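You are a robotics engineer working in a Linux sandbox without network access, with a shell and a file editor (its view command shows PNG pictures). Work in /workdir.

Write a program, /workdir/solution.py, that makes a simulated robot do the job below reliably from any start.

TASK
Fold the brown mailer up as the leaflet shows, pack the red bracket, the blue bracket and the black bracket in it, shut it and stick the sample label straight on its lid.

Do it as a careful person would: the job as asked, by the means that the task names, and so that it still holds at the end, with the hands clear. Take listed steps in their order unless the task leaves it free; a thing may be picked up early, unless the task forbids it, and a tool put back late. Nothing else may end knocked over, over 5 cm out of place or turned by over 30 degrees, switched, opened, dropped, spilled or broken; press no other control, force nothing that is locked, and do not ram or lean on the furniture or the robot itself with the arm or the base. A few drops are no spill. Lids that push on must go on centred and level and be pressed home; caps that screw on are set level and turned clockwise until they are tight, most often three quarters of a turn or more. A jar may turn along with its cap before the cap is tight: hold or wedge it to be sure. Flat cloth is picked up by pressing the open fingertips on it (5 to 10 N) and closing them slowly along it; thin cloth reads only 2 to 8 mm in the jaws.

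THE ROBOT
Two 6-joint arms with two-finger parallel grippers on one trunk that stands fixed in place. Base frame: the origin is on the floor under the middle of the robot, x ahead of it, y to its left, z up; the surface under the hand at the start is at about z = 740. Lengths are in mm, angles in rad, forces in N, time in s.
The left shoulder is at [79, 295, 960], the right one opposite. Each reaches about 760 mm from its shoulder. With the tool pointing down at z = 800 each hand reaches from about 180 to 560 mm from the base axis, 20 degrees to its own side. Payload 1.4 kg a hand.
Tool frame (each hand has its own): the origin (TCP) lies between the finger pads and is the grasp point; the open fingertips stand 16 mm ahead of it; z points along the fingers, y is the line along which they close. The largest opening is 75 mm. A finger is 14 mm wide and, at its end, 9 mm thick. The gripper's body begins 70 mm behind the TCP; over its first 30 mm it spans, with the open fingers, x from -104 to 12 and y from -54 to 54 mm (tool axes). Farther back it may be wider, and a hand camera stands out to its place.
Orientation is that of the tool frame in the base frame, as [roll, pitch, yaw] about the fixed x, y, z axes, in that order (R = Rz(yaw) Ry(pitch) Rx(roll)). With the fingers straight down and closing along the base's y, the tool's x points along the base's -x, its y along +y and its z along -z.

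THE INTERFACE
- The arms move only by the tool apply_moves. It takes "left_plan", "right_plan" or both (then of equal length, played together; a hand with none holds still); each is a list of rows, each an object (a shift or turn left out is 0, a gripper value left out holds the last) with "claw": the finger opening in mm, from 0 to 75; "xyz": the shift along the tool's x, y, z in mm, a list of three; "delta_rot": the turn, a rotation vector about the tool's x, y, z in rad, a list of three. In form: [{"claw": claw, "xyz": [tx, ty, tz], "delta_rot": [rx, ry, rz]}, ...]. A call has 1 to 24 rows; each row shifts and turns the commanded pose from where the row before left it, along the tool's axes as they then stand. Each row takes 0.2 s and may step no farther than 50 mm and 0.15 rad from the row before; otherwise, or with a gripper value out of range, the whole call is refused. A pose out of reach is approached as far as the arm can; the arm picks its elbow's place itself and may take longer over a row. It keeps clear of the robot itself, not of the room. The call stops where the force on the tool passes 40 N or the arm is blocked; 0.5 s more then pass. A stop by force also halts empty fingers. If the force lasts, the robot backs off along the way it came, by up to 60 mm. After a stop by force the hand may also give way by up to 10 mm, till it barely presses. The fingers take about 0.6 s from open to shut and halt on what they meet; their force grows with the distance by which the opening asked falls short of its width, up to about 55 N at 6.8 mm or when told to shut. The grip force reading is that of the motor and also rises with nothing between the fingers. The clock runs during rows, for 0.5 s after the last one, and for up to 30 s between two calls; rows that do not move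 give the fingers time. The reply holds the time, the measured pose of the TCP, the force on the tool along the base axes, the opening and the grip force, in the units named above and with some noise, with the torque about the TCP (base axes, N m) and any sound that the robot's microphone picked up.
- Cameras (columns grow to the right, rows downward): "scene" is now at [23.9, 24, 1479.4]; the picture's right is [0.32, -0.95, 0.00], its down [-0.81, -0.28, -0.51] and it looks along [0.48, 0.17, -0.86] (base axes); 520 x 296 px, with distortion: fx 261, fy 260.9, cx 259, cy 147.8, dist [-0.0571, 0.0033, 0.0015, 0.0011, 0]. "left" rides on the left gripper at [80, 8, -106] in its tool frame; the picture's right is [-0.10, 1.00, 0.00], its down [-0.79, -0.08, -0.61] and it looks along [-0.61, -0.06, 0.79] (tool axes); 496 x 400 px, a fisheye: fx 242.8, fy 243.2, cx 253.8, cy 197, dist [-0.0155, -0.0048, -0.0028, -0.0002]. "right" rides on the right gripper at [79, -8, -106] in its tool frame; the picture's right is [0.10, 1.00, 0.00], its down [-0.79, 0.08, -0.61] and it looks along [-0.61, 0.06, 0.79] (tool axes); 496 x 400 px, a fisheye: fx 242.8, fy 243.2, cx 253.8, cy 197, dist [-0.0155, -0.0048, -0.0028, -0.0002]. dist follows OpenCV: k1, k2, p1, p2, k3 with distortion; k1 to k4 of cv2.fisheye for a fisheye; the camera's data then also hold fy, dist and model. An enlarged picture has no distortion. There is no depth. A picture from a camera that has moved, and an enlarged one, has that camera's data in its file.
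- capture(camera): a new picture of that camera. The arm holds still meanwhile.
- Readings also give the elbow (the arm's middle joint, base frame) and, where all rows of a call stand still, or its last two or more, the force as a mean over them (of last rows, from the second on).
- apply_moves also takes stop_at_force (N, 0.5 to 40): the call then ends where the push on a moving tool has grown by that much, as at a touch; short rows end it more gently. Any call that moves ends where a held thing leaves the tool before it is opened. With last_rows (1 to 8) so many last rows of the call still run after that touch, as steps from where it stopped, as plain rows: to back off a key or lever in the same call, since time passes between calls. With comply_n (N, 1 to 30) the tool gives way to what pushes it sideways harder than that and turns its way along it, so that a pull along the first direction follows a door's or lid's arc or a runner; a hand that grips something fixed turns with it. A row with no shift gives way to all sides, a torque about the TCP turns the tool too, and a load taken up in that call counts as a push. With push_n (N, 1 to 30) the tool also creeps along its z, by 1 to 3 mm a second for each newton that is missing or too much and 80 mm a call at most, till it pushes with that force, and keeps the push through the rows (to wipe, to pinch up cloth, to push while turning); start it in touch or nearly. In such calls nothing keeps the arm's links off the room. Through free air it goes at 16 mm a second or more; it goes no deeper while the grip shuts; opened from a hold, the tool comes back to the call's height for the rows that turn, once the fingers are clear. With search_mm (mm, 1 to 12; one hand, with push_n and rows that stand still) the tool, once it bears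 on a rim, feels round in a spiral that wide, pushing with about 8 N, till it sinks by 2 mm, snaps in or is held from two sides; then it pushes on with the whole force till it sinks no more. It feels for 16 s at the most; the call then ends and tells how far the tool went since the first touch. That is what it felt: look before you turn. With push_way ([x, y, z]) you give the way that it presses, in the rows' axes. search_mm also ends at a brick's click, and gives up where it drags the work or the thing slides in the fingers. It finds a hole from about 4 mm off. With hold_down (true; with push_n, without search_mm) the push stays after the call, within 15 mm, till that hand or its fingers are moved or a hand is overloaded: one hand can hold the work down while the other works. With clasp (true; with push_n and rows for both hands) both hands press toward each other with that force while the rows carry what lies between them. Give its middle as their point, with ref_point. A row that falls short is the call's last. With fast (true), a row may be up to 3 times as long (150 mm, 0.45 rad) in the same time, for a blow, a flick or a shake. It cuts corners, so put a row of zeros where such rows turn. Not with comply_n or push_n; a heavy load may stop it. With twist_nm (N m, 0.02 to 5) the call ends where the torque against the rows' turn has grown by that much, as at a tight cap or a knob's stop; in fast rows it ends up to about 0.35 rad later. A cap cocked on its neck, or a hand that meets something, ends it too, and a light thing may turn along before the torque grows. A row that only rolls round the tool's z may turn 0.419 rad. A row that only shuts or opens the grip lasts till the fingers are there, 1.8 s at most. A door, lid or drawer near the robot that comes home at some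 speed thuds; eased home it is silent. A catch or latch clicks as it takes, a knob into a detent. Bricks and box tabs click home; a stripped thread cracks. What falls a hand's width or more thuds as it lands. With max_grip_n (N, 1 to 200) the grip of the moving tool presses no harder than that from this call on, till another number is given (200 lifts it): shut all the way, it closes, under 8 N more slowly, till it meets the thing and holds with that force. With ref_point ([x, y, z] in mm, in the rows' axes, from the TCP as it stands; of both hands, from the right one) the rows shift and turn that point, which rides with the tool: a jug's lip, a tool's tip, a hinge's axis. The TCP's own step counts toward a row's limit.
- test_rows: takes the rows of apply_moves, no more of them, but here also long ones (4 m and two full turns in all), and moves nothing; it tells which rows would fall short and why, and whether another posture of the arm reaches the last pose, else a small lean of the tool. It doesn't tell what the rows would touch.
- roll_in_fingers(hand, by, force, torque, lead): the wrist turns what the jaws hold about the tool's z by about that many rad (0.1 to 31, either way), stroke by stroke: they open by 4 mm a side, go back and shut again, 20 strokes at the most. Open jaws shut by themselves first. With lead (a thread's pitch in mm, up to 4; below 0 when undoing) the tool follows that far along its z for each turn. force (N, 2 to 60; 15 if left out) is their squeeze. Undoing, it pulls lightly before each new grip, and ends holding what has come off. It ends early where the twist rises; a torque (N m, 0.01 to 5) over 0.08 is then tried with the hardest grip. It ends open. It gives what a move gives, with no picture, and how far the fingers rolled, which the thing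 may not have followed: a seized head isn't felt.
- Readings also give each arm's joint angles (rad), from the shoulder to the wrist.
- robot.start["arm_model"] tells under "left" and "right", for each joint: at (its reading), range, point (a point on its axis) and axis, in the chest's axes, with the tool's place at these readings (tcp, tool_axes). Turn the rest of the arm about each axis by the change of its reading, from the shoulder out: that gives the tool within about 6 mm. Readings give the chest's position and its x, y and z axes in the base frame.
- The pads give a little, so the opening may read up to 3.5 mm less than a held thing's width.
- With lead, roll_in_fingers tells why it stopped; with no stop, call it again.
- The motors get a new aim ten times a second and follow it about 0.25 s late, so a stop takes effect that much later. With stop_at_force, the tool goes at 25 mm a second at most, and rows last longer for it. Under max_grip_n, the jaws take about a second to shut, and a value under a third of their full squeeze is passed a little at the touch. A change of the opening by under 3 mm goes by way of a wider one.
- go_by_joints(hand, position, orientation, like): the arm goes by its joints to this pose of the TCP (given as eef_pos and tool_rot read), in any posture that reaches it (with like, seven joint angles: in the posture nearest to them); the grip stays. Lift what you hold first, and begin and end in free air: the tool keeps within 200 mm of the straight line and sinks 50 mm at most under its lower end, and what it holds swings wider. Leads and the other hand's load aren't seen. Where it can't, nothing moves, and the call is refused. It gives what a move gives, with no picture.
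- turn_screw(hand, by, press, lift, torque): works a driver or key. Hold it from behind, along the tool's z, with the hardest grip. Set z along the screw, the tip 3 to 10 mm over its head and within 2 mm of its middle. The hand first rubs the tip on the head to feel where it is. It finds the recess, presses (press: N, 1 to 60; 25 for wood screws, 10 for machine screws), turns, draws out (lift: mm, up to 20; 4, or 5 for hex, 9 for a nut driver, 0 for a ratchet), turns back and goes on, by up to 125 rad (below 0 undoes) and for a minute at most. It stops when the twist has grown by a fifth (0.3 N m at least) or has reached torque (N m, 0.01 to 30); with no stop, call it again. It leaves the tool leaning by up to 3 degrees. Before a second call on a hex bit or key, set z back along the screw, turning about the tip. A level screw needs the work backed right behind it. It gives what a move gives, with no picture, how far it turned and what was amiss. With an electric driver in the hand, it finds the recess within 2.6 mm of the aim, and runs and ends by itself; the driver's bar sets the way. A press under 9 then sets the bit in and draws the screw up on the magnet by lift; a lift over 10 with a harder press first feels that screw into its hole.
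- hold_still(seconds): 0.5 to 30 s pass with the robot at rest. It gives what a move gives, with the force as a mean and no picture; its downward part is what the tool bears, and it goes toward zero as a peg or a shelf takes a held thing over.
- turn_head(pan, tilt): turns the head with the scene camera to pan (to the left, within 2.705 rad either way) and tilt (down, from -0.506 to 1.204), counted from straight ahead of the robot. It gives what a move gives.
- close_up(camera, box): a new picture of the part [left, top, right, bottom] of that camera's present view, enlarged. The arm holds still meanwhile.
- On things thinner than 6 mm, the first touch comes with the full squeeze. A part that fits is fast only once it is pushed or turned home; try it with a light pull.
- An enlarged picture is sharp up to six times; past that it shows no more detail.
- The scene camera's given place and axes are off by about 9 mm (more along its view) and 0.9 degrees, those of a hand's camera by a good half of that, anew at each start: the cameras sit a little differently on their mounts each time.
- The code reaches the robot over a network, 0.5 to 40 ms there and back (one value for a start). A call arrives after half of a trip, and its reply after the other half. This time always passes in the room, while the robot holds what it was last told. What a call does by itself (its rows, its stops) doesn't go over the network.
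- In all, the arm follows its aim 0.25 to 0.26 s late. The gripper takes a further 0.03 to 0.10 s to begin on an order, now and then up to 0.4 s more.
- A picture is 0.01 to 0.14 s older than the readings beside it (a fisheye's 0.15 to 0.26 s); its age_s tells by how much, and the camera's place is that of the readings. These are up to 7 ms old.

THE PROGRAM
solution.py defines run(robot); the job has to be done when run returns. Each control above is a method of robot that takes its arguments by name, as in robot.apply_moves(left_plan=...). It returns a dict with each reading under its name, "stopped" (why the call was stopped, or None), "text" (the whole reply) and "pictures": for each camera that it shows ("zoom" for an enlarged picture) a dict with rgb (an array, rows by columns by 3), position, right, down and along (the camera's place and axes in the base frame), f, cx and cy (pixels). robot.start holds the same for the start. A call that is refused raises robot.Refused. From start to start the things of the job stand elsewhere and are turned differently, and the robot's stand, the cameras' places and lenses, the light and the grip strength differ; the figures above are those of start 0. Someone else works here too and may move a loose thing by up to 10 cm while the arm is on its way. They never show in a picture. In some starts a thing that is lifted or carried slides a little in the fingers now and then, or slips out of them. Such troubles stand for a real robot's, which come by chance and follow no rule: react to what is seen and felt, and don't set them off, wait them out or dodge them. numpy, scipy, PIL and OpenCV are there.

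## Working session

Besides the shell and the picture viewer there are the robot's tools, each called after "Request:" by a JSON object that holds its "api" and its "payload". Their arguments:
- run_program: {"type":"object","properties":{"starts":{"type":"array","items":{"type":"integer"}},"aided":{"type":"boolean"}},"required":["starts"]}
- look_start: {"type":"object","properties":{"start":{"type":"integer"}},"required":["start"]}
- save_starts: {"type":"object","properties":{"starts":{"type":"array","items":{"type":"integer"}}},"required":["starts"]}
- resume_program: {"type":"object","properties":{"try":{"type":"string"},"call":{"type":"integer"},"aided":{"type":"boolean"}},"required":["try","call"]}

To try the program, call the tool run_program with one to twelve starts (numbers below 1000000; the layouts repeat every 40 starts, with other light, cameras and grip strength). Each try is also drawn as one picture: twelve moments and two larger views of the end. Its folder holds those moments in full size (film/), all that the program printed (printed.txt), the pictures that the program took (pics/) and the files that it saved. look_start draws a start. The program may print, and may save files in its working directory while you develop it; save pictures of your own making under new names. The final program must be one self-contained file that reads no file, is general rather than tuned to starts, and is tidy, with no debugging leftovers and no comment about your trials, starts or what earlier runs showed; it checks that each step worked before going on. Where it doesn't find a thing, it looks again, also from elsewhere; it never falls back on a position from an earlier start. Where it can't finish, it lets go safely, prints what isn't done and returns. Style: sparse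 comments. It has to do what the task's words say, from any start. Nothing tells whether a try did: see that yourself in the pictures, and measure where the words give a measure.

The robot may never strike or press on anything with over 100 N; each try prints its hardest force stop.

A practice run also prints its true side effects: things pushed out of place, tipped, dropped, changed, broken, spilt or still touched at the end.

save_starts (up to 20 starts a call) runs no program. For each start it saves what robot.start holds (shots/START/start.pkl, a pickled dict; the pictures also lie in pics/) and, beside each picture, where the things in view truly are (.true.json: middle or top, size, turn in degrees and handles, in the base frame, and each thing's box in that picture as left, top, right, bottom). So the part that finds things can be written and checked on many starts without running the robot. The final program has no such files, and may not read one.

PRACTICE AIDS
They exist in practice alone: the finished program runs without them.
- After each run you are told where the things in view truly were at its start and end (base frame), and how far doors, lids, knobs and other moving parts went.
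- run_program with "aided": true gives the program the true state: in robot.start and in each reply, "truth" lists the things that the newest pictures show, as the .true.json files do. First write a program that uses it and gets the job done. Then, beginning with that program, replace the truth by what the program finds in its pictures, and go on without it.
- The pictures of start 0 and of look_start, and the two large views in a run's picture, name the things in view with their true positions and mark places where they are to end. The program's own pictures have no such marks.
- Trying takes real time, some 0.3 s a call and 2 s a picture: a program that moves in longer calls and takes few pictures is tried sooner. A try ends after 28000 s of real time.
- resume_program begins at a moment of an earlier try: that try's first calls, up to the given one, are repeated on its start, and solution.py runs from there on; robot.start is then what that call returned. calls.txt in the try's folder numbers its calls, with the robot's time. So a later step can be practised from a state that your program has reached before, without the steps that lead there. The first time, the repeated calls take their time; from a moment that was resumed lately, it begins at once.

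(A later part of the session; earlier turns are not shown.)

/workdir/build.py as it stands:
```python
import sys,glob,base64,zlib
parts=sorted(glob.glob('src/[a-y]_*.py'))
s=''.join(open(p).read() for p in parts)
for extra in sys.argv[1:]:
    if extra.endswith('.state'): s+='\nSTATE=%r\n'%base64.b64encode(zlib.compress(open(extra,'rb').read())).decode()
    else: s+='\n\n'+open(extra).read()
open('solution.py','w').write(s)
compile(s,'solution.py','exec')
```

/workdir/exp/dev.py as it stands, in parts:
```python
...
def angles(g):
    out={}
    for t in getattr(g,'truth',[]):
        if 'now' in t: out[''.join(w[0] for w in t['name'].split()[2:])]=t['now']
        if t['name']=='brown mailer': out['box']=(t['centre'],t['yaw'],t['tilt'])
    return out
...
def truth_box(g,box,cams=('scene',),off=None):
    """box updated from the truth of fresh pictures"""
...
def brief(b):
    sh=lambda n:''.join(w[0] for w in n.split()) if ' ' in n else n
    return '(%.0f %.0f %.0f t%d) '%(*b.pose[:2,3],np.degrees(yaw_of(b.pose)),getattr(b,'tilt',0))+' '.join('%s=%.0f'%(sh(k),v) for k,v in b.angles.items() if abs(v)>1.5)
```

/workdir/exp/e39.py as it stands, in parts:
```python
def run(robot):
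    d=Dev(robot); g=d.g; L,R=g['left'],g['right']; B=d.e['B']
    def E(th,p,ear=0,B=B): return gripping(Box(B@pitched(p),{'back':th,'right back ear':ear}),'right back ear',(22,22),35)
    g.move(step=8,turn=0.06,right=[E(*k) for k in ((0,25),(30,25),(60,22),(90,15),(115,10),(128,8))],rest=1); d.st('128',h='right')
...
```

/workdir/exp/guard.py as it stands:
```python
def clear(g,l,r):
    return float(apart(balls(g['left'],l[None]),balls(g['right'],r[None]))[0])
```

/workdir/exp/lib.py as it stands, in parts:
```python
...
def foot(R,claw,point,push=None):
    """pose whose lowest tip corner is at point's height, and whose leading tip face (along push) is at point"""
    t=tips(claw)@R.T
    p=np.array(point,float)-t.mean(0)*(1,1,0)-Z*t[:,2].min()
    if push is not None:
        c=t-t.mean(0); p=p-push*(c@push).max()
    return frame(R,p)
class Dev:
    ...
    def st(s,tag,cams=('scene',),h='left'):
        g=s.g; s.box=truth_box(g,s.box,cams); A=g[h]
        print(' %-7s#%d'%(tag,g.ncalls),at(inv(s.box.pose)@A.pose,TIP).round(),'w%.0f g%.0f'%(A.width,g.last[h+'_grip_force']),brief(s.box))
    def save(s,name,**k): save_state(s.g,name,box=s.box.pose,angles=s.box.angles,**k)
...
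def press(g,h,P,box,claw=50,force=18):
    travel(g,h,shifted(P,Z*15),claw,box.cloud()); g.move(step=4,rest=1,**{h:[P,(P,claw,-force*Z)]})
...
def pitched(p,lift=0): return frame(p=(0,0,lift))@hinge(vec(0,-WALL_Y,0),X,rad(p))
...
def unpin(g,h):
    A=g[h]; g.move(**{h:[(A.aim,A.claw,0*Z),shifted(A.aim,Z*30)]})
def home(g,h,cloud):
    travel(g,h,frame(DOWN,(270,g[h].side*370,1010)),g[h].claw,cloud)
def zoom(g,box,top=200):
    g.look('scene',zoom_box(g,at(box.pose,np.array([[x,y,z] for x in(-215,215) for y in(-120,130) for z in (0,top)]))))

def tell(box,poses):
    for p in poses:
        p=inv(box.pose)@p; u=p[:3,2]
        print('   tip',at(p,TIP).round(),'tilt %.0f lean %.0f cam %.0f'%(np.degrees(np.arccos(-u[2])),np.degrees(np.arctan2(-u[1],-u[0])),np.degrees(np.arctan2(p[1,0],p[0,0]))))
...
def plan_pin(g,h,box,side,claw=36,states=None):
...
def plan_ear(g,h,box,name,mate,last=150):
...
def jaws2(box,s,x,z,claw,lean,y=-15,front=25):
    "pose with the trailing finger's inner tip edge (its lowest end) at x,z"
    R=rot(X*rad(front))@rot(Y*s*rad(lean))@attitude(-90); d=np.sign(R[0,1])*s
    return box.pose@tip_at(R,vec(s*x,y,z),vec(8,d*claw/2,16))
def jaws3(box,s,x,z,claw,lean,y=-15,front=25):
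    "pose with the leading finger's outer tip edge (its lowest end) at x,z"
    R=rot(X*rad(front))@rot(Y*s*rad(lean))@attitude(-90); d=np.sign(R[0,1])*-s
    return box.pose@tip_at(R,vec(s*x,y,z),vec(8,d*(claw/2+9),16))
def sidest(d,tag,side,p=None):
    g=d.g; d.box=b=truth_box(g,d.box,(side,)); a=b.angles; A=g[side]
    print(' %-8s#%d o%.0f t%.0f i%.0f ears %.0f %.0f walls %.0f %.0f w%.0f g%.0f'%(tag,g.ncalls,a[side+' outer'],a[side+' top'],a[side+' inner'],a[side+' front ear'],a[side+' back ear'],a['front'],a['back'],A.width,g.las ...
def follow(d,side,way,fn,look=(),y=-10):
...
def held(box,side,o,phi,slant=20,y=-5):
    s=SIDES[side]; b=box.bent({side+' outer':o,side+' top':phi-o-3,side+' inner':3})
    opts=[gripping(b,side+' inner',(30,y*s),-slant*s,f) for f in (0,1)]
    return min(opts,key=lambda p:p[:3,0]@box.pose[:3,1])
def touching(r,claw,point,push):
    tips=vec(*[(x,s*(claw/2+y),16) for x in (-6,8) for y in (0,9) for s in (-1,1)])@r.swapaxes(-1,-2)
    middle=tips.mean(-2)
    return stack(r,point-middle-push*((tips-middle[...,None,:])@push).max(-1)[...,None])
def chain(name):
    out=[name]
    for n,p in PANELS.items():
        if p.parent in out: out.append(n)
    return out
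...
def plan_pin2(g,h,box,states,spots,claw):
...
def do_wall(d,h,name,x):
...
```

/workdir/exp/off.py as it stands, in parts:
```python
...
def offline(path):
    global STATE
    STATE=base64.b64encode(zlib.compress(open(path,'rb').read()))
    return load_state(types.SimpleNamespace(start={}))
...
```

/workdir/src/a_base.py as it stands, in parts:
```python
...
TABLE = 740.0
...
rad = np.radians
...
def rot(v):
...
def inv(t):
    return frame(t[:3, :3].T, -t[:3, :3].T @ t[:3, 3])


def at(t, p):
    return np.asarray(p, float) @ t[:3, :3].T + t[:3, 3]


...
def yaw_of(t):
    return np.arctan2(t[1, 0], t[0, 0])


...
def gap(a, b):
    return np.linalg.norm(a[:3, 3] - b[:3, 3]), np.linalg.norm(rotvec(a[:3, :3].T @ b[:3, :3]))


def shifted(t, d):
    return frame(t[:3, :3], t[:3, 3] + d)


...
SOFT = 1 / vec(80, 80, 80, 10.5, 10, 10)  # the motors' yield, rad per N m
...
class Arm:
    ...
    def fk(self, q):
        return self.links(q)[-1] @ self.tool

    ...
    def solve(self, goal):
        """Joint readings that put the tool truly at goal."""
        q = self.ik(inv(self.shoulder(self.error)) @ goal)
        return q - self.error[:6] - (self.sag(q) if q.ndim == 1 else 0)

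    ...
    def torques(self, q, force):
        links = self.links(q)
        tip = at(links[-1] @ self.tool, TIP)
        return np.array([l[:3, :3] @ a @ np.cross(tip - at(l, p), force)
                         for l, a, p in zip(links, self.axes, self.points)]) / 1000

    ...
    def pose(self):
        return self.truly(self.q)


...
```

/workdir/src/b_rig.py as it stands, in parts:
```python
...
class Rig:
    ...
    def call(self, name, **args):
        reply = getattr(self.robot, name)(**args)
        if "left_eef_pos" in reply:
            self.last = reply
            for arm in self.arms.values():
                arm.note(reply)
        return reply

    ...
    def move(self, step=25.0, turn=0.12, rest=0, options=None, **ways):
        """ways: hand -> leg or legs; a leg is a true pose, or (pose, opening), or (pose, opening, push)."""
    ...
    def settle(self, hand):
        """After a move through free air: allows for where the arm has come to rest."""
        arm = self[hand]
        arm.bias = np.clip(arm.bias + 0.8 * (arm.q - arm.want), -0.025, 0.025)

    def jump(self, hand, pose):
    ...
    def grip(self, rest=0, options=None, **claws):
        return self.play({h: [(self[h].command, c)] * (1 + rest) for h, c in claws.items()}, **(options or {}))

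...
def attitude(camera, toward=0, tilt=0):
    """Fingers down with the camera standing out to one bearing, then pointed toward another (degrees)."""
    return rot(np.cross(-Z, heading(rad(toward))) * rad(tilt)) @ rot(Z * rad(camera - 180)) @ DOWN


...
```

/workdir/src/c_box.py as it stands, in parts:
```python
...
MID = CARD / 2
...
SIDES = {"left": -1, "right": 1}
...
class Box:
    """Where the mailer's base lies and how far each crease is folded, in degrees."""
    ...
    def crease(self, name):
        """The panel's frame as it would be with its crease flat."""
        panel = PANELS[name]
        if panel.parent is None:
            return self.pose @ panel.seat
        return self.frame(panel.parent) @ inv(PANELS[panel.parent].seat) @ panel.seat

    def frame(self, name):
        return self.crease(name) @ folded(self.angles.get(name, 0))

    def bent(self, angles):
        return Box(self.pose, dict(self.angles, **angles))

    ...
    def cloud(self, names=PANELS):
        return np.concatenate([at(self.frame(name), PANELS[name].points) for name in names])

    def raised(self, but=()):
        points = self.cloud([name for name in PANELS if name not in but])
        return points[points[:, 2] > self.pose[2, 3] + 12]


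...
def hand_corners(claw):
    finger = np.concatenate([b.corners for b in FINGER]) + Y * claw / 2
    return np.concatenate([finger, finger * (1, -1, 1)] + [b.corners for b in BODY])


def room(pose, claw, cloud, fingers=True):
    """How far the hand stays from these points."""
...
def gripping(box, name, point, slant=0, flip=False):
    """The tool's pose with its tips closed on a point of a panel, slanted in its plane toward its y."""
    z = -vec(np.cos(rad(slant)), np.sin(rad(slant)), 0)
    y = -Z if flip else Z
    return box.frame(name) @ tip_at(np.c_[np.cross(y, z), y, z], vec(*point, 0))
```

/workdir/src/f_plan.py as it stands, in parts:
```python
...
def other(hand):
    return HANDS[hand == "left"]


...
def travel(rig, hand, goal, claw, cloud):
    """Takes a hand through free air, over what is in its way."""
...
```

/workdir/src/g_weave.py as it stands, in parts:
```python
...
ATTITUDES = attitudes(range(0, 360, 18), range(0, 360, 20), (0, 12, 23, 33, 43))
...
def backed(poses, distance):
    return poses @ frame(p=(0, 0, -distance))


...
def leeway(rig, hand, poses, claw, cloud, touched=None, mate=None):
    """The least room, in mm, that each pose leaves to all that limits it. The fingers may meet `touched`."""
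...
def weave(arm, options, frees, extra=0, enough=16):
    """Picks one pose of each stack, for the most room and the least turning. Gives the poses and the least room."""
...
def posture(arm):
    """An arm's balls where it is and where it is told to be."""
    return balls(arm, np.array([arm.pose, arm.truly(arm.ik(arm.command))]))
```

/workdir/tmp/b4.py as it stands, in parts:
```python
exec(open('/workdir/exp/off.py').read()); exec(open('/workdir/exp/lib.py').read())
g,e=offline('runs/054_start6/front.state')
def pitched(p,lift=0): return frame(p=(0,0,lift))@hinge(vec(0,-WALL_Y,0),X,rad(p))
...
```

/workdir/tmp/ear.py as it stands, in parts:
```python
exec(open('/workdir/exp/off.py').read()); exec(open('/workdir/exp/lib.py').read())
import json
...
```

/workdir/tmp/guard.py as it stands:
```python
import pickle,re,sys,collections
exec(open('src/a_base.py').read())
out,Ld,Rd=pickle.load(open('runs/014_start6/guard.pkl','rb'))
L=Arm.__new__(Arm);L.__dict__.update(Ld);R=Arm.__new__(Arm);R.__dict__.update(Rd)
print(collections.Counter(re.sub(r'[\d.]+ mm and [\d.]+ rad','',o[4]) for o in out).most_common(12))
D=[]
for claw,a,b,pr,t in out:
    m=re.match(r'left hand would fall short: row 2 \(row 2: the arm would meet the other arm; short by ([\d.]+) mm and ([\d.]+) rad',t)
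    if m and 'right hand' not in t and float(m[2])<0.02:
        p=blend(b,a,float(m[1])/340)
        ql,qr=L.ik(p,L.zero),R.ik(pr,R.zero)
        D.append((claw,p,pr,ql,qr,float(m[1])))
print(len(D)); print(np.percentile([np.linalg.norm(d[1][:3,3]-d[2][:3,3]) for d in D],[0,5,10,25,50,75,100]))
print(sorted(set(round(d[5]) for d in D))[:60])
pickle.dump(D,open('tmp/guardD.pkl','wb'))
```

```bash
cd /workdir && cat > tmp/t1.py <<'EOF'
exec(open('/workdir/exp/off.py').read()); exec(open('/workdir/exp/lib.py').read())
def rep(A,P,F):
    q=A.solve(P); dq=SOFT*A.torques(q,F); a,b=gap(A.fk(q),A.fk(q+dq)); print(np.linalg.norm(F).round(),dq.round(3),round(a),round(b,3))
g,e=offline('runs/057_start6/earheld.state'); B=e['B']
def E(th,p,ear=0,B=B): return gripping(Box(B@pitched(p),{'back':th,'right back ear':ear}),'right back ear',(22,22),35)
for f in (13,17): rep(g['right'],E(150,0,-34),-f*Z)
b=Box(B,{'back':146,'right back ear':-28})
for sl in (15,25,35):
  for pt in ((22,22),(26,12),(30,16)):
    P=gripping(b,'right back ear',pt,sl); print(sl,pt,[ (n,round(room(P,3,b.cloud([n])))) for n in ('right wing','lid','back','right outer')],(at(P,hand_corners(3))[:,2].min()-TABLE).round(), (inv(B)@P)[:3,0].round(2))
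g,e=offline('runs/054_start6/front.state'); box=Box(e['box'],e['angles'])
H=box.crease('front')@frame(p=(0,-50,0)); out=np.degrees(yaw_of(H)); R=rot(H[:3,1]*rad(15))@attitude(out-90,out+90,28); push=-H[:3,0]
for f in (18,24): rep(g['left'],foot(R,0,at(H,(-45,0,20)),push),2*push-f*Z)
rep(g['right'],g['right'].aim,g['right'].push)
EOF
python3 tmp/t1.py; grep -rh "blocked" runs/*/printed.txt | cut -c1-150 | sort | uniq -c | head
```

```text
13.0 [ 0.    0.08  0.05  0.18 -0.09  0.04] 105 0.318
17.0 [ 0.    0.11  0.07  0.24 -0.12  0.06] 137 0.417
15 (22, 22) [('right wing', 13), ('lid', 26), ('back', 20), ('right outer', 17)] 25.0 [ 0.23  0.87 -0.44]
15 (26, 12) [('right wing', 21), ('lid', 35), ('back', 23), ('right outer', 14)] 21.0 [ 0.23  0.87 -0.44]
15 (30, 16) [('right wing', 23), ('lid', 36), ('back', 27), ('right outer', 18)] 24.0 [ 0.23  0.87 -0.44]
25 (22, 22) [('right wing', 2), ('lid', 26), ('back', 18), ('right outer', 18)] 25.0 [ 0.37  0.86 -0.34]
25 (26, 12) [('right wing', 9), ('lid', 33), ('back', 22), ('right outer', 16)] 21.0 [ 0.37  0.86 -0.34]
25 (30, 16) [('right wing', 12), ('lid', 36), ('back', 25), ('right outer', 18)] 25.0 [ 0.37  0.86 -0.34]
35 (22, 22) [('right wing', -9), ('lid', 25), ('back', 18), ('right outer', 18)] 26.0 [ 0.51  0.83 -0.23]
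35 (26, 12) [('right wing', -7), ('lid', 31), ('back', 21), ('right outer', 16)] 22.0 [ 0.51  0.83 -0.23]
35 (30, 16) [('right wing', -3), ('lid', 34), ('back', 25), ('right outer', 17)] 26.0 [ 0.51  0.83 -0.23]
18.0 [-0.01  0.09  0.05  0.11  0.06  0.01] 89 0.271
24.0 [-0.01  0.12  0.07  0.17  0.08  0.02] 122 0.379
18.0 [ 0.    0.12  0.06  0.03 -0.01  0.  ] 88 0.202
      1   [231] stopped in row 5 (left hand): the arm was blocked (hand on something outside); the commanded pose is now the measured one ['stopped in row 5 (
      1   [252] stopped in row 4 (right hand): the arm was blocked; the commanded pose is now the measured one ['stopped in row 4 (right hand): the arm was bl
      1   [62] stopped in row 11 (right hand): the arm was blocked (hand on something outside); the commanded pose is now the measured one ['stopped in row 11
```

```bash
cd /workdir
cat >> exp/lib.py <<'EOF'
def do_ear(d,side,name,last=132):
    g=d.g; poses,pushes,r=plan_ear(g,side,d.box,name,posture(g[other(side)]),last); print(name,r)
    travel(g,side,backed(poses[0],50),0,d.box.raised()); g.move(step=8,rest=1,**{side:poses[0]}); g.settle(side)
    g.move(step=6,turn=0.07,rest=1,**{side:[(p,0,u*min(0.5+0.3*k,1.2)) for k,(p,u) in enumerate(zip(poses[1:],pushes[1:]))]})
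    g.call('hold_still',seconds=6); d.st('held',(side,),side)
    g.move(step=8,**{side:[(poses[-2],0,0*Z),poses[-3],poses[-4],backed(poses[-4],60)]}); d.st('free',(side,'scene'),side)
def do_side(d,side):
    g=d.g; s=SIDES[side]; A=g[side]; box=d.box; inward=-s*box.pose[:3,0]
    way=[(223,0,0,0,15,0,3),(213,0,0,0,15,4,3),(211,16,0,0,15,4.5,0),(205,31,0,0,15,4.5,0),(194,44,0,0,15,4,0),(178,52,0,0,15,3,0),(160,54,0,0,15,1.5,0),(142,48,0,0,15,1.5,0)]
    travel(g,side,shifted(jaws3(box,s,*way[0][:4],-10,15),Z*20),0,box.raised())
    follow(d,side,way,jaws3,(7,))
    g.call('hold_still',seconds=5)
    g.move(step=10,**{side:[(jaws3(box,s,175,52,0,0,-10,15),0,0*Z),jaws3(box,s,210,50,0,0,-10,15),jaws3(box,s,215,90,0,10,-10,15)]})
    G=held(box,side,3,62)
    g.move(step=15,**{side:[(backed(G,50),45),G]},rest=1); g.grip(rest=1,**{side:0})
    g.move(step=5,turn=0.07,rest=1,**{side:[(held(box,side,o,phi,30),0,3*(Z*np.cos(rad(o))+inward*np.sin(rad(o)))) for o,phi in ((20,64),(40,68),(60,74),(72,80))]}); sidest(d,'lift',side)
    g.call('hold_still',seconds=6)
    G=held(box,side,40,66,30)
    g.move(step=8,**{side:(G,0,0*Z)}); g.grip(**{side:40}); g.move(**{side:backed(A.aim,45)}); sidest(d,'free',side); d.save('raised')
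def do_roll(d,side):
    g=d.g; s=SIDES[side]; A=g[side]; box=d.box
    way=[(215,36,50,42,12,0,0),(185,28,50,42,12,0,0),(150,28,50,42,12,0.5,0),(130,33,50,42,12,0.5,0),(112,40,50,42,15,0.5,0),(96,44,50,42,18,0.5,0),(96,44,50,30,22,0.5,0),(96,44,52,18,28,0.5,1),(96,44,54,6,30,0.5,2),(96,32,50,3,30,0.5,3),(96,20,40,3,30,0.5,2),(96,12,28,3,30,0.5,1),(96,10,18,0,30,0,1)]
    g.move(step=15,**{side:[(shifted(jaws2(box,s,*way[0][:4],0,12),Z*50),50)]})
    follow(d,side,way,jaws2,range(5,20),0)
    d.save('hooked')
    follow(d,side,[(96,10,12,0,30,0,1)],jaws2,(0,),0)
    g.grip(rest=2,**{side:7}); sidest(d,'clamp',side)
    follow(d,side,[(100,14,30,0,30,0,0)],jaws2,(0,),0); d.save('side')
EOF
cat > exp/e40.py <<'EOF'
def run(robot):
    d=Dev(robot); g=d.g; g.jump('right',shifted(g['right'].aim,Z*-10)); d.st('start',('left','right','scene')); box=d.box
    states=[box.bent({n:a}) for n in ('front',) for a in (90,110,130,147)]
    Pn,f=plan_pin2(g,'right',box,states,[(x,y) for x in (50,65,110,130,150) for y in (-10,5,25)],50); print(f); tell(box,[Pn]); press(g,'right',Pn,box,50,14); d.st('pinned')
    do_wall(d,'left','front',-20); d.save('walls')
    unpin(g,'right'); home(g,'right',d.box.cloud())
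    Pn,f=plan_pin(g,'left',d.box,'right'); press(g,'left',Pn,d.box,36,17); d.st('pinned',('left','scene'))
    for n in ('front','back'): do_ear(d,'right','right %s ear'%n)
    d.save('ears'); do_side(d,'right'); do_roll(d,'right')
EOF
python3 build.py exp/dev.py runs/077_start6/walls.state exp/guard.py exp/lib.py exp/e40.py
```

```text
(no output)
```

Request:
{"api": "resume_program", "payload": {"try": "077_start6", "call": 264, "aided": true}}

```text
start 6: the program ran to its end; ended at 496 s after 97 calls; force stops 0; side effects: sample box right side is still touched; sample box right inner is still touched; picture: runs/078_start6/film.png
truly, at the start (base frame, mm): brown mailer middle [451.0, 53.0, 741.0], turned -86.0 degrees; red bracket middle [473.0, -246.0, 758.0], turned -1.0 degrees; brown mailer inside top [455.0, 53.0, 743.0], turned -86.0 degrees; blue bracket middle [364.0, -201.0, 758.0], turned 106.0 degrees; black bracket middle [401.0, -269.0, 758.0], turned -48.0 degrees; sample label middle [614.0, -165.0, 815.0], turned -74.0 degrees; brown mailer front wall middle [367.0, 46.0, 741.0], turned to 0.0 degrees (shut 90.0, open 0.0); brown mailer right front ear middle [376.0, -68.0, 741.0], turned to -0.0 degrees (shut 90.0, open 0.0); brown mailer right inner wall middle [466.0, -134.0, 741.0], turned to 0.0 degrees (shut 90.0, open 0.0); brown mailer left front ear middle [359.0, 161.0, 741.0], turned to -0.0 degrees (shut 90.0, open 0.0); pallet bracket middle [420.0, -373.0, 762.0], turned -93.0 degrees; brown mailer right wall top middle [463.0, -102.0, 741.0], turned to 0.0 degrees (shut 90.0, open 0.0); brown mailer right outer wall middle [461.0, -70.0, 741.0], turned to -0.0 degrees (shut 90.0, open 0.0); pallet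 bracket middle [420.0, -427.0, 762.0], turned -90.0 degrees; brown mailer left outer wall middle [442.0, 175.0, 741.0], turned to -0.0 degrees (shut 90.0, open 0.0); pallet bracket middle [520.0, -373.0, 762.0], turned -88.0 degrees
truly, at the end (base frame, mm): brown mailer middle [409.0, 158.0, 742.0], turned -99.0 degrees; red bracket middle [473.0, -246.0, 758.0], turned -1.0 degrees; brown mailer inside top [413.0, 157.0, 744.0], turned -99.0 degrees; blue bracket middle [364.0, -201.0, 758.0], turned 106.0 degrees; black bracket middle [401.0, -269.0, 758.0], turned -48.0 degrees; sample label middle [614.0, -165.0, 815.0], turned -74.0 degrees; brown mailer right inner wall middle [396.0, 82.0, 777.0], turned to 94.1 degrees (shut 90.0, open 0.0); brown mailer right outer wall middle [394.0, 66.0, 772.0], turned to 89.9 degrees (shut 90.0, open 0.0); brown mailer right wall top middle [394.0, 69.0, 802.0], turned to 64.4 degrees (shut 90.0, open 0.0); brown mailer right front ear middle [359.0, 75.0, 774.0], turned to 89.5 degrees (shut 90.0, open 0.0); brown mailer right back ear middle [429.0, 63.0, 773.0], turned to 89.5 degrees (shut 90.0, open 0.0); brown mailer left outer wall middle [429.0, 279.0, 742.0], turned to 0.3 degrees (shut 90.0, open 0.0); brown mailer left front ear middle [366.0, 281.0, 769.0], turned to -4.9 degrees (shut 90.0, open 0.0); brown mailer left wall top middle [434.0, 311.0, 742.0], turned to 0.8 degrees (shut 90.0, open 0.0); brown mailer left back ear middle [491.0, 261.0, 768.0], turned to -9.7 degrees (shut 90.0, open 0.0); brown mailer front wall middle [349.0, 168.0, 771.0], turned to 82.0 degrees (shut 90.0, open 0.0)
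truly, parts that move: brown mailer front wall turns from 90 (shut) to 0 (open) degrees: 0 at the start, 0 to 144.1 on the way, 82 at the end; brown mailer right front ear turns from 90 (shut) to 0 (open) degrees: -0 at the start, -16.9 to 128.1 on the way, 89.5 at the end; brown mailer right inner wall turns from 90 (shut) to 0 (open) degrees: 0 at the start, -6 to 114.9 on the way, 94.1 at the end; brown mailer left front ear turns from 90 (shut) to 0 (open) degrees: -0 at the start, -16.9 to -0 on the way, -4.9 at the end; brown mailer right wall top turns from 90 (shut) to 0 (open) degrees: 0 at the start, 0 to 91.7 on the way, 64.4 at the end; brown mailer right outer wall turns from 90 (shut) to 0 (open) degrees: -0 at the start, -0.4 to 91.9 on the way, 89.9 at the end; brown mailer left outer wall turns from 90 (shut) to 0 (open) degrees: -0 at the start, -0 to 0.4 on the way, 0.3 at the end; brown mailer right back ear turns from 90 (shut) to 0 (open) degrees: 10.9 at the start, -28.6 to 148.8 on the way, 89.5 at the end
162 cam 151
   tip [-20. -40.  42.] tilt 12 lean -142 cam 151
   tip [-20. -24.  30.] tilt 12 lean -142 cam 151
 swept  #279 [-20. -35.  30.] w0 g38 (416 167 -98 t0) front=137 back=82 lfe=-2 rfe=-3 rbe=-11 rw=-8
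 held   #283 [-21. -32.  24.] w0 g38 (416 167 -98 t0) front=144 back=82 lfe=-17 rfe=-17 rbe=-11 rw=-8
 free   #286 [-31. -91. 100.] w0 g38 (416 167 -98 t0) front=86 back=82 lfe=-5 rfe=-5 rbe=-11 rw=-8
STATE walls call 286
 pinned #293 [-71.  -6.   4.] w36 g0 (416 167 -98 t0) front=86 back=82 lfe=-5 lbe=-10 rfe=-5 rbe=-11 rw=-8
right front ear 5.1145477294921875
 held   #298 [ 70. -26.  13.] w0 g32 (416 167 -98 t0) front=83 back=82 lfe=-5 lbe=-10 rfe=128 rbe=-11 rw=-8
 free   #301 [131. -31.  70.] w0 g32 (416 167 -98 t0) front=82 back=82 lfe=-5 lbe=-10 rfe=75 rbe=-11 rw=-8
right back ear 5.908985137939453
 held   #307 [70. 32. 17.] w0 g32 (416 167 -98 t0) front=82 back=81 lfe=-5 lbe=-10 rfe=75 rbe=145 rw=-8
 free   #310 [131.   8.  69.] w0 g32 (416 167 -98 t0) front=82 back=81 lfe=-5 lbe=-10 rfe=75 rbe=85 rw=-8
STATE ears call 310
 142,48  #320 o-0 t89 i15 ears 75 85 walls 82 81 w0 g31 [-7. -3. 13.]
 lift    #326 o56 t30 i-6 ears 80 85 walls 82 81 w2 g54 
 free    #331 o56 t44 i-2 ears 75 85 walls 78 80 w40 g0 
STATE raised call 331
 96,44   #339 o84 t72 i4 ears 88 88 walls 78 80 w50 g1 [ 2.  1. -1.]
 96,44   #341 o87 t73 i9 ears 93 90 walls 78 80 w50 g0 [0. 1. 2.]
 96,44   #343 o90 t74 i16 ears 100 96 walls 78 80 w53 g2 [-2.  1.  5.]
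 96,44   #345 o92 t70 i28 ears 104 100 walls 79 80 w54 g0 [-4. -3.  5.]
 96,32   #347 o91 t67 i61 ears 96 96 walls 79 80 w48 g0 [-1. -1. -2.]
 96,20   #349 o91 t65 i76 ears 96 96 walls 80 80 w40 g1 [-2. -1.  1.]
 96,12   #351 o90 t63 i93 ears 91 91 walls 80 80 w28 g1 [-1.  0.  6.]
 96,10   #353 o89 t63 i104 ears 89 89 walls 80 80 w19 g5 [-2. -1.  7.]
STATE hooked call 353
  [354] stopped in row 2 (right hand): the held thing left the tool; the commanded pose is now the measured one ['stopped in row 2 (right hand): the held thing left the tool; the commanded pose is now the measured one']
  [355] stopped in row 4 (right hand): the held thing left the tool; the commanded pose is now the measured one ['stopped in row 4 (right hand): the held thing left the tool; the commanded pose is now the measured one']
 96,10   #357 o90 t64 i113 ears 90 90 walls 82 80 w12 g1 [ 1. -0. -1.]
 clamp   #359 o90 t66 i114 ears 90 90 walls 82 80 w9 g25 
 100,14  #361 o90 t64 i94 ears 90 90 walls 82 80 w30 g0 [ 1. -0. -3.]
STATE side call 361
```

```bash
cd /workdir
cat > exp/e41.py <<'EOF'
def run(robot):
    d=Dev(robot); g=d.g; side='right'; s=1; A=g[side]; box=d.box
    follow(d,side,[(96,24,12,0,30,0,0)],jaws2,(0,),0)
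    g.grip(rest=2,**{side:7}); sidest(d,'clamp',side)
    follow(d,side,[(96,12,7,0,30,0,6),(96,8,7,0,30,0,14)],jaws2,(0,1),0)
    follow(d,side,[(96,16,14,0,30,0,0),(96,20,26,-15,30,0,0)],jaws2,(0,1),0)
    follow(d,side,[(101,20,22,-15,30,0,4),(101,14,18,-15,30,0,12)],jaws2,(0,1),0)
    follow(d,side,[(100,14,50,0,30,0,0),(110,70,70,0,30,0,0)],jaws2,(0,1),0); zoom(g,d.box); d.save('loose')
EOF
python3 build.py exp/dev.py runs/078_start6/side.state exp/guard.py exp/lib.py exp/e41.py
```

```text
(no output)
```

Request:
{"api": "resume_program", "payload": {"try": "078_start6", "call": 361, "aided": true}}

```text
start 6: the program crashed; ended at 506 s after 13 calls; force stops 0; side effects: sample box left front ear is still touched; sample box right side is still touched; sample box right inner is still touched; picture: runs/079_start6/film.png
truly, at the start (base frame, mm): brown mailer middle [451.0, 53.0, 741.0], turned -86.0 degrees; red bracket middle [473.0, -246.0, 758.0], turned -1.0 degrees; brown mailer inside top [455.0, 53.0, 743.0], turned -86.0 degrees; blue bracket middle [364.0, -201.0, 758.0], turned 106.0 degrees; black bracket middle [401.0, -269.0, 758.0], turned -48.0 degrees; sample label middle [614.0, -165.0, 815.0], turned -74.0 degrees; brown mailer front wall middle [367.0, 46.0, 741.0], turned to 0.0 degrees (shut 90.0, open 0.0); brown mailer right front ear middle [376.0, -68.0, 741.0], turned to -0.0 degrees (shut 90.0, open 0.0); brown mailer right inner wall middle [466.0, -134.0, 741.0], turned to 0.0 degrees (shut 90.0, open 0.0); brown mailer left front ear middle [359.0, 161.0, 741.0], turned to -0.0 degrees (shut 90.0, open 0.0); pallet bracket middle [420.0, -373.0, 762.0], turned -93.0 degrees; brown mailer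 right wall top middle [463.0, -102.0, 741.0], turned to 0.0 degrees (shut 90.0, open 0.0); brown mailer right outer wall middle [461.0, -70.0, 741.0], turned to -0.0 degrees (shut 90.0, open 0.0); pallet bracket middle [420.0, -427.0, 762.0], turned -90.0 degrees; brown mailer left outer wall middle [442.0, 175.0, 741.0], turned to -0.0 degrees (shut 90.0, open 0.0); pallet bracket middle [520.0, -373.0, 762.0], turned -88.0 degrees
truly, at the end (base frame, mm): brown mailer middle [419.0, 161.0, 745.0], turned -103.0 degrees; red bracket middle [473.0, -246.0, 758.0], turned -1.0 degrees; brown mailer inside top [423.0, 160.0, 747.0], turned -103.0 degrees; blue bracket middle [364.0, -201.0, 758.0], turned 106.0 degrees; black bracket middle [401.0, -269.0, 758.0], turned -48.0 degrees; sample label middle [614.0, -165.0, 815.0], turned -74.0 degrees; brown mailer right outer wall middle [399.0, 71.0, 778.0], turned to 90.5 degrees (shut 90.0, open 0.0); brown mailer right inner wall middle [401.0, 81.0, 780.0], turned to 101.9 degrees (shut 90.0, open 0.0); brown mailer right front ear middle [365.0, 83.0, 779.0], turned to 91.3 degrees (shut 90.0, open 0.0); brown mailer right wall top middle [400.0, 76.0, 808.0], turned to 70.5 degrees (shut 90.0, open 0.0); brown mailer right back ear middle [434.0, 67.0, 779.0], turned to 91.8 degrees (shut 90.0, open 0.0); brown mailer left outer wall middle [447.0, 280.0, 741.0], turned to 2.2 degrees (shut 90.0, open 0.0); brown mailer left front ear middle [383.0, 287.0, 768.0], turned to -8.0 degrees (shut 90.0, open 0.0); brown mailer left wall top middle [454.0, 311.0, 742.0], turned to 0.6 degrees (shut 90.0, open 0.0); brown mailer front wall middle [361.0, 175.0, 774.0], turned to 82.7 degrees (shut 90.0, open 0.0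); brown mailer left back ear middle [508.0, 259.0, 768.0], turned to -9.7 degrees (shut 90.0, open 0.0)
truly, parts that move: brown mailer front wall turns from 90 (shut) to 0 (open) degrees: 0 at the start, 0 to 144.1 on the way, 82.7 at the end; brown mailer right front ear turns from 90 (shut) to 0 (open) degrees: -0 at the start, -16.9 to 128.1 on the way, 91.3 at the end; brown mailer right inner wall turns from 90 (shut) to 0 (open) degrees: 0 at the start, -6 to 114.9 on the way, 101.9 at the end; brown mailer left front ear turns from 90 (shut) to 0 (open) degrees: -0 at the start, -16.9 to -0 on the way, -8 at the end; brown mailer right wall top turns from 90 (shut) to 0 (open) degrees: 0 at the start, 0 to 91.7 on the way, 70.5 at the end; brown mailer right outer wall turns from 90 (shut) to 0 (open) degrees: -0 at the start, -0 to 91.9 on the way, 90.5 at the end; brown mailer left outer wall turns from 90 (shut) to 0 (open) degrees: -0 at the start, -0.2 to 2.6 on the way, 2.2 at the end; brown mailer left lid wing turns from 90 (shut) to 0 (open) degrees: 1.3 at the start, 1.1 to 1.3 on the way, 1.1 at the end
 96,24   #363 o90 t68 i109 ears 90 90 walls 82 80 w12 g1 [ 3. -1. -5.]
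 clamp   #365 o90 t69 i111 ears 90 90 walls 82 80 w9 g22 
 96,12   #367 o90 t69 i111 ears 90 90 walls 82 80 w9 g22 [-1. -3. -3.]
 96,8    #369 o90 t69 i111 ears 90 90 walls 82 80 w9 g22 [-0. -5. -2.]
 96,16   #371 o90 t70 i105 ears 89 89 walls 82 80 w14 g1 [-0. -1. -4.]
 96,20   #373 o89 t75 i96 ears 89 90 walls 83 80 w26 g2 [-3.  0. -0.]
  [374] None ['right hand out of reach, approached as far as the arm can: row 1 (row 1: the arm would meet the other arm; short by 9.0 mm and 0.052 rad)']
Traceback (most recent call last):
  File "solution.py", line 1212, in run
    follow(d,side,[(101,20,22,-15,30,0,4),(101,14,18,-15,30,0,12)],jaws2,(0,1),0)
    ~~~~~~^^^^^^^^^^^^^^^^^^^^^^^^^^^^^^^^^^^^^^^^^^^^^^^^^^^^^^^^^^^^^^^^^^^^^^^
  File "solution.py", line 1132, in follow
    if 'left the tool' not in why: raise Failed('stop')
                                   ^^^^^^^^^^^^^^^^^^^^
<run_path>.Failed: stop
```

```bash
cd /workdir && cat > exp/e41.py <<'EOF'
def run(robot):
    d=Dev(robot); g=d.g; side='right'; s=1; A=g[side]; box=d.box
    follow(d,side,[(96,16,14,0,30,0,0)],jaws2,(),0)
    g.jump('left',shifted(g['left'].aim,Z*40)); home(g,'left',box.cloud()); sidest(d,'alone',side)
    follow(d,side,[(98,22,26,-15,30,0,0),(104,22,26,-20,30,0,3),(104,20,22,-20,30,0,8),(104,20,22,-20,30,0,14)],jaws2,(0,1,2,3),0)
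    follow(d,side,[(104,24,30,-10,30,0,0),(105,20,50,0,30,0,0),(115,30,75,0,30,0,0),(115,90,75,0,30,0,0)],jaws2,(0,1,2,3),0); zoom(g,d.box); d.save('loose')
EOF
python3 build.py exp/dev.py runs/078_start6/side.state exp/guard.py exp/lib.py exp/e41.py
```

```text
(no output)
```

Request:
{"api": "resume_program", "payload": {"try": "078_start6", "call": 361, "aided": true}}

```text
start 6: the program crashed; ended at 505 s after 6 calls; force stops 0; side effects: sample box right side is still touched; sample box right inner is still touched; picture: runs/080_start6/film.png
truly, at the start (base frame, mm): brown mailer middle [451.0, 53.0, 741.0], turned -86.0 degrees; red bracket middle [473.0, -246.0, 758.0], turned -1.0 degrees; brown mailer inside top [455.0, 53.0, 743.0], turned -86.0 degrees; blue bracket middle [364.0, -201.0, 758.0], turned 106.0 degrees; black bracket middle [401.0, -269.0, 758.0], turned -48.0 degrees; sample label middle [614.0, -165.0, 815.0], turned -74.0 degrees; brown mailer front wall middle [367.0, 46.0, 741.0], turned to 0.0 degrees (shut 90.0, open 0.0); brown mailer right front ear middle [376.0, -68.0, 741.0], turned to -0.0 degrees (shut 90.0, open 0.0); brown mailer right inner wall middle [466.0, -134.0, 741.0], turned to 0.0 degrees (shut 90.0, open 0.0); brown mailer left front ear middle [359.0, 161.0, 741.0], turned to -0.0 degrees (shut 90.0, open 0.0); pallet bracket middle [420.0, -373.0, 762.0], turned -93.0 degrees; brown mailer right wall top middle [463.0, -102.0, 741.0], turned to 0.0 degrees (shut 90.0, open 0.0); brown mailer right outer wall middle [461.0, -70.0, 741.0], turned to -0.0 degrees (shut 90.0, open 0.0); pallet bracket middle [420.0, -427.0, 762.0], turned -90.0 degrees; brown mailer left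 outer wall middle [442.0, 175.0, 741.0], turned to -0.0 degrees (shut 90.0, open 0.0); pallet bracket middle [520.0, -373.0, 762.0], turned -88.0 degrees
truly, at the end (base frame, mm): brown mailer middle [423.0, 162.0, 742.0], turned -106.0 degrees; red bracket middle [473.0, -246.0, 758.0], turned -1.0 degrees; brown mailer inside top [427.0, 161.0, 744.0], turned -106.0 degrees; blue bracket middle [364.0, -201.0, 758.0], turned 106.0 degrees; black bracket middle [401.0, -269.0, 758.0], turned -48.0 degrees; sample label middle [614.0, -165.0, 815.0], turned -74.0 degrees; brown mailer right inner wall middle [400.0, 83.0, 775.0], turned to 98.1 degrees (shut 90.0, open 0.0); brown mailer right outer wall middle [397.0, 73.0, 772.0], turned to 89.2 degrees (shut 90.0, open 0.0); brown mailer right wall top middle [398.0, 76.0, 802.0], turned to 73.8 degrees (shut 90.0, open 0.0); brown mailer right front ear middle [364.0, 86.0, 774.0], turned to 89.4 degrees (shut 90.0, open 0.0); brown mailer right back ear middle [432.0, 66.0, 774.0], turned to 89.4 degrees (shut 90.0, open 0.0); brown mailer front wall middle [365.0, 179.0, 771.0], turned to 82.4 degrees (shut 90.0, open 0.0); brown mailer back wall middle [481.0, 146.0, 771.0], turned to 82.3 degrees (shut 90.0, open 0.0); brown mailer right lid wing middle [467.0, 44.0, 856.0], turned to -7.8 degrees (shut 90.0, open 0.0); brown mailer lid middle [493.0, 143.0, 854.0], turned to -0.4 degrees (shut 90.0, open 0.0); brown mailer tuck flap middle [504.0, 141.0, 934.0], turned to -0.0 degrees (shut 90.0, open 0.0)
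truly, parts that move: brown mailer front wall turns from 90 (shut) to 0 (open) degrees: 0 at the start, 0 to 82.4 on the way, 82.4 at the end; brown mailer right front ear turns from 90 (shut) to 0 (open) degrees: -0 at the start, -0 to 89.5 on the way, 89.4 at the end; brown mailer right inner wall turns from 90 (shut) to 0 (open) degrees: 0 at the start, 0 to 108.5 on the way, 98.1 at the end; brown mailer left front ear turns from 90 (shut) to 0 (open) degrees: -0 at the start, -4.9 to -0 on the way, -4.9 at the end; brown mailer right wall top turns from 90 (shut) to 0 (open) degrees: 0 at the start, 0 to 73.8 on the way, 73.8 at the end; brown mailer right outer wall turns from 90 (shut) to 0 (open) degrees: -0 at the start, -0 to 89.9 on the way, 89.2 at the end; brown mailer left outer wall turns from 90 (shut) to 0 (open) degrees: -0 at the start, -0 to 0.3 on the way, 0.2 at the end; brown mailer right back ear turns from 90 (shut) to 0 (open) degrees: 89.5 at the start, 89.4 to 89.5 on the way, 89.4 at the end
 alone   #365 o90 t70 i105 ears 90 90 walls 82 82 w14 g2 
 98,22   #367 o89 t74 i98 ears 89 89 walls 82 82 w26 g2 [-2.  1. -1.]
Traceback (most recent call last):
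  File "solution.py", line 1210, in run
    follow(d,side,[(98,22,26,-15,30,0,0),(104,22,26,-20,30,0,3),(104,20,22,-20,30,0,8),(104,20,22,-20,30,0,14)],jaws2,(0,1,2,3),0)
    ~~~~~~^^^^^^^^^^^^^^^^^^^^^^^^^^^^^^^^^^^^^^^^^^^^^^^^^^^^^^^^^^^^^^^^^^^^^^^^^^^^^^^^^^^^^^^^^^^^^^^^^^^^^^^^^^^^^^^^^^^^^^^^
  File "solution.py", line 1130, in follow
    why=g.move(step=5,turn=0.07,rest=1,**{side:(p,w[2],inward*w[5]-Z*w[6])})
  File "solution.py", line 334, in move
    paths[hand] += [(self[hand].order(blend(a, b, s), fa + s * (fb - fa)), ca + s * (cb - ca))
                     ~~~~~~~~~~~~~~~~^^^^^^^^^^^^^^^^^^^^^^^^^^^^^^^^^^^^
  File "solution.py", line 204, in order
    raise Failed("a pose is out of the %s arm's reach" % self.hand)
<run_path>.Failed: a pose is out of the right arm's reach
```

```bash
cd /workdir && cat > exp/e41.py <<'EOF'
def run(robot):
    d=Dev(robot); g=d.g; side='right'; s=1; A=g[side]; box=d.box
    g.jump('right',A.aim) if 0 else None
    follow(d,side,[(96,16,14,0,30,0,0)],jaws2,(),0)
    g.jump('left',shifted(g['left'].aim,Z*40)); home(g,'left',box.cloud()); sidest(d,'alone',side)
    g.call('hold_still',seconds=6)
    follow(d,side,[(104,24,30,0,30,0,0),(110,30,55,0,30,0,0),(125,45,75,0,30,0,0),(125,100,75,0,30,0,0)],jaws2,(0,1,2,3),0); zoom(g,d.box); d.save('loose')
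    follow(d,side,[(92,90,0,5,20,0,0),(92,64,0,5,20,0,0),(90,60,0,5,20,0,5),(90,60,0,5,20,0,15)],jaws2,(1,2,3),0)
    follow(d,side,[(92,90,0,5,20,0,0)],jaws2,(0,),0)
EOF
python3 build.py exp/dev.py runs/078_start6/side.state exp/guard.py exp/lib.py exp/e41.py
```

```text
(no output)
```

Request:
{"api": "resume_program", "payload": {"try": "078_start6", "call": 361, "aided": true}}

```text
start 6: the program ran to its end; ended at 524 s after 23 calls; force stops 0; side effects: none; picture: runs/081_start6/film.png
truly, at the start (base frame, mm): brown mailer middle [451.0, 53.0, 741.0], turned -86.0 degrees; red bracket middle [473.0, -246.0, 758.0], turned -1.0 degrees; brown mailer inside top [455.0, 53.0, 743.0], turned -86.0 degrees; blue bracket middle [364.0, -201.0, 758.0], turned 106.0 degrees; black bracket middle [401.0, -269.0, 758.0], turned -48.0 degrees; sample label middle [614.0, -165.0, 815.0], turned -74.0 degrees; brown mailer front wall middle [367.0, 46.0, 741.0], turned to 0.0 degrees (shut 90.0, open 0.0); brown mailer right front ear middle [376.0, -68.0, 741.0], turned to -0.0 degrees (shut 90.0, open 0.0); brown mailer right inner wall middle [466.0, -134.0, 741.0], turned to 0.0 degrees (shut 90.0, open 0.0); brown mailer left front ear middle [359.0, 161.0, 741.0], turned to -0.0 degrees (shut 90.0, open 0.0); pallet bracket middle [420.0, -373.0, 762.0], turned -93.0 degrees; brown mailer right wall top middle [463.0, -102.0, 741.0], turned to 0.0 degrees (shut 90.0, open 0.0); brown mailer right outer wall middle [461.0, -70.0, 741.0], turned to -0.0 degrees (shut 90.0, open 0.0); pallet bracket middle [420.0, -427.0, 762.0], turned -90.0 degrees; brown mailer left outer wall middle [442.0, 175.0, 741.0], turned to -0.0 degrees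 (shut 90.0, open 0.0); pallet bracket middle [520.0, -373.0, 762.0], turned -88.0 degrees
truly, at the end (base frame, mm): brown mailer middle [409.0, 164.0, 741.0], turned -100.0 degrees; red bracket middle [473.0, -246.0, 758.0], turned -1.0 degrees; brown mailer inside top [412.0, 163.0, 743.0], turned -100.0 degrees; blue bracket middle [364.0, -201.0, 758.0], turned 106.0 degrees; black bracket middle [401.0, -269.0, 758.0], turned -48.0 degrees; sample label middle [614.0, -165.0, 815.0], turned -74.0 degrees; brown mailer right inner wall middle [391.0, 63.0, 799.0], turned to 65.3 degrees (shut 90.0, open 0.0); brown mailer right wall top middle [386.0, 35.0, 789.0], turned to 50.9 degrees (shut 90.0, open 0.0); brown mailer right lid wing middle [466.0, 49.0, 854.0], turned to -7.8 degrees (shut 90.0, open 0.0); brown mailer right back ear middle [428.0, 66.0, 773.0], turned to 84.0 degrees (shut 90.0, open 0.0); brown mailer right front ear middle [357.0, 77.0, 772.0], turned to 80.2 degrees (shut 90.0, open 0.0); brown mailer right outer wall middle [389.0, 53.0, 764.0], turned to 49.3 degrees (shut 90.0, open 0.0); brown mailer lid middle [481.0, 151.0, 853.0], turned to -0.3 degrees (shut 90.0, open 0.0); brown mailer back wall middle [468.0, 153.0, 770.0], turned to 81.5 degrees (shut 90.0, open 0.0); brown mailer front wall middle [349.0, 174.0, 770.0], turned to 82.6 degrees (shut 90.0, open 0.0); brown mailer tuck flap middle [493.0, 149.0, 932.0], turned to -0.0 degrees (shut 90.0, open 0.0)
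truly, parts that move: brown mailer front wall turns from 90 (shut) to 0 (open) degrees: 0 at the start, 0 to 82.6 on the way, 82.6 at the end; brown mailer right front ear turns from 90 (shut) to 0 (open) degrees: -0 at the start, -0 to 89.5 on the way, 80.2 at the end; brown mailer right inner wall turns from 90 (shut) to 0 (open) degrees: 0 at the start, 0 to 108.5 on the way, 65.3 at the end; brown mailer left front ear turns from 90 (shut) to 0 (open) degrees: -0 at the start, -4.9 to -0 on the way, -4.9 at the end; brown mailer right wall top turns from 90 (shut) to 0 (open) degrees: 0 at the start, 0 to 70.2 on the way, 50.9 at the end; brown mailer right outer wall turns from 90 (shut) to 0 (open) degrees: -0 at the start, -0 to 89.9 on the way, 49.3 at the end; brown mailer left outer wall turns from 90 (shut) to 0 (open) degrees: -0 at the start, -0 to 0.3 on the way, 0.2 at the end; brown mailer right back ear turns from 90 (shut) to 0 (open) degrees: 89.5 at the start, 84 to 89.5 on the way, 84 at the end
 alone   #365 o90 t70 i105 ears 90 90 walls 82 82 w14 g2 
 104,24  #368 o88 t68 i89 ears 89 89 walls 82 82 w30 g0 [-0.  1. -6.]
 110,30  #370 o84 t57 i71 ears 88 88 walls 82 82 w54 g1 [-2.  0. -2.]
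 125,45  #372 o51 t51 i64 ears 81 84 walls 82 81 w75 g0 [-0. -0. -4.]
 125,100 #374 o51 t51 i64 ears 80 84 walls 82 81 w75 g0 [-0.  1. -4.]
STATE loose call 375
 92,64   #378 o50 t52 i65 ears 80 84 walls 82 81 w0 g42 [-0.  0. -1.]
 90,60   #380 o51 t52 i65 ears 81 85 walls 82 81 w0 g42 [ 1. -0.  2.]
 90,60   #382 o52 t50 i67 ears 82 86 walls 82 81 w0 g42 [ 2. -3. -2.]
 92,90   #384 o49 t51 i65 ears 80 84 walls 83 82 w0 g42 [-1.  1. -2.]
```

```bash
cd /workdir && cat > exp/e41.py <<'EOF'
def run(robot):
    d=Dev(robot); g=d.g; side='right'; s=1; A=g[side]; box=d.box
    follow(d,side,[(96,16,14,0,30,0,0)],jaws2,(),0)
    g.jump('left',shifted(g['left'].aim,Z*40)); home(g,'left',box.cloud()); sidest(d,'alone',side)
    for k in range(3):
        follow(d,side,[(98,28,30,0,30,0,0),(96,24,14,0,30,0,0),(96,14,10,0,30,0,8)],jaws2,(2,),0)
    d.box=box=truth_box(g,d.box,('left','scene')); print(brief(box)); d.save('cl')
    h='left'; mate=posture(A)
    for name,pt,tgt in (('front',(45,-60),94),('back',(70,-110),94)):
        b=d.box; opts=[];frees=[]
        for a in (b.angles[name]-12,tgt):
            F=b.bent({name:a}).frame(name); al=np.sign(F[:3,1]@b.pose[:3,0]); p=at(F,(45,pt[1]*al,-MID))
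            P=touching(ATTITUDES,0,p,F[:3,2]); own=b.bent({name:a}).cloud(chain(name)); near=np.linalg.norm(own-p,axis=1)<35
            opts.append(P); frees.append(np.minimum(leeway(g,h,P,0,np.r_[b.raised(chain(name)),own[~near]+F[:3,2]*4],own[near],mate),leeway(g,h,backed(P,40),0,b.raised(chain(name)),None,mate)))
        poses,r=weave(g[h],opts,frees); print(name,r); tell(b,poses)
        travel(g,h,backed(poses[0],50),0,b.raised()); g.move(step=8,rest=1,left=poses[0]); g.move(step=4,rest=2,left=(poses[1],0,F[:3,2]*3)); sidest(d,'pushed',side)
        g.move(step=8,left=[(poses[0],0,0*Z),backed(poses[0],50)]); sidest(d,'let go',side)
    follow(d,side,[(98,28,20,0,30,0,0),(96,24,14,0,30,0,0),(96,14,10,0,30,0,8)],jaws2,(0,1,2,),0); d.save('side')
EOF
python3 build.py exp/dev.py runs/078_start6/side.state exp/guard.py exp/lib.py exp/e41.py
```

```text
(no output)
```

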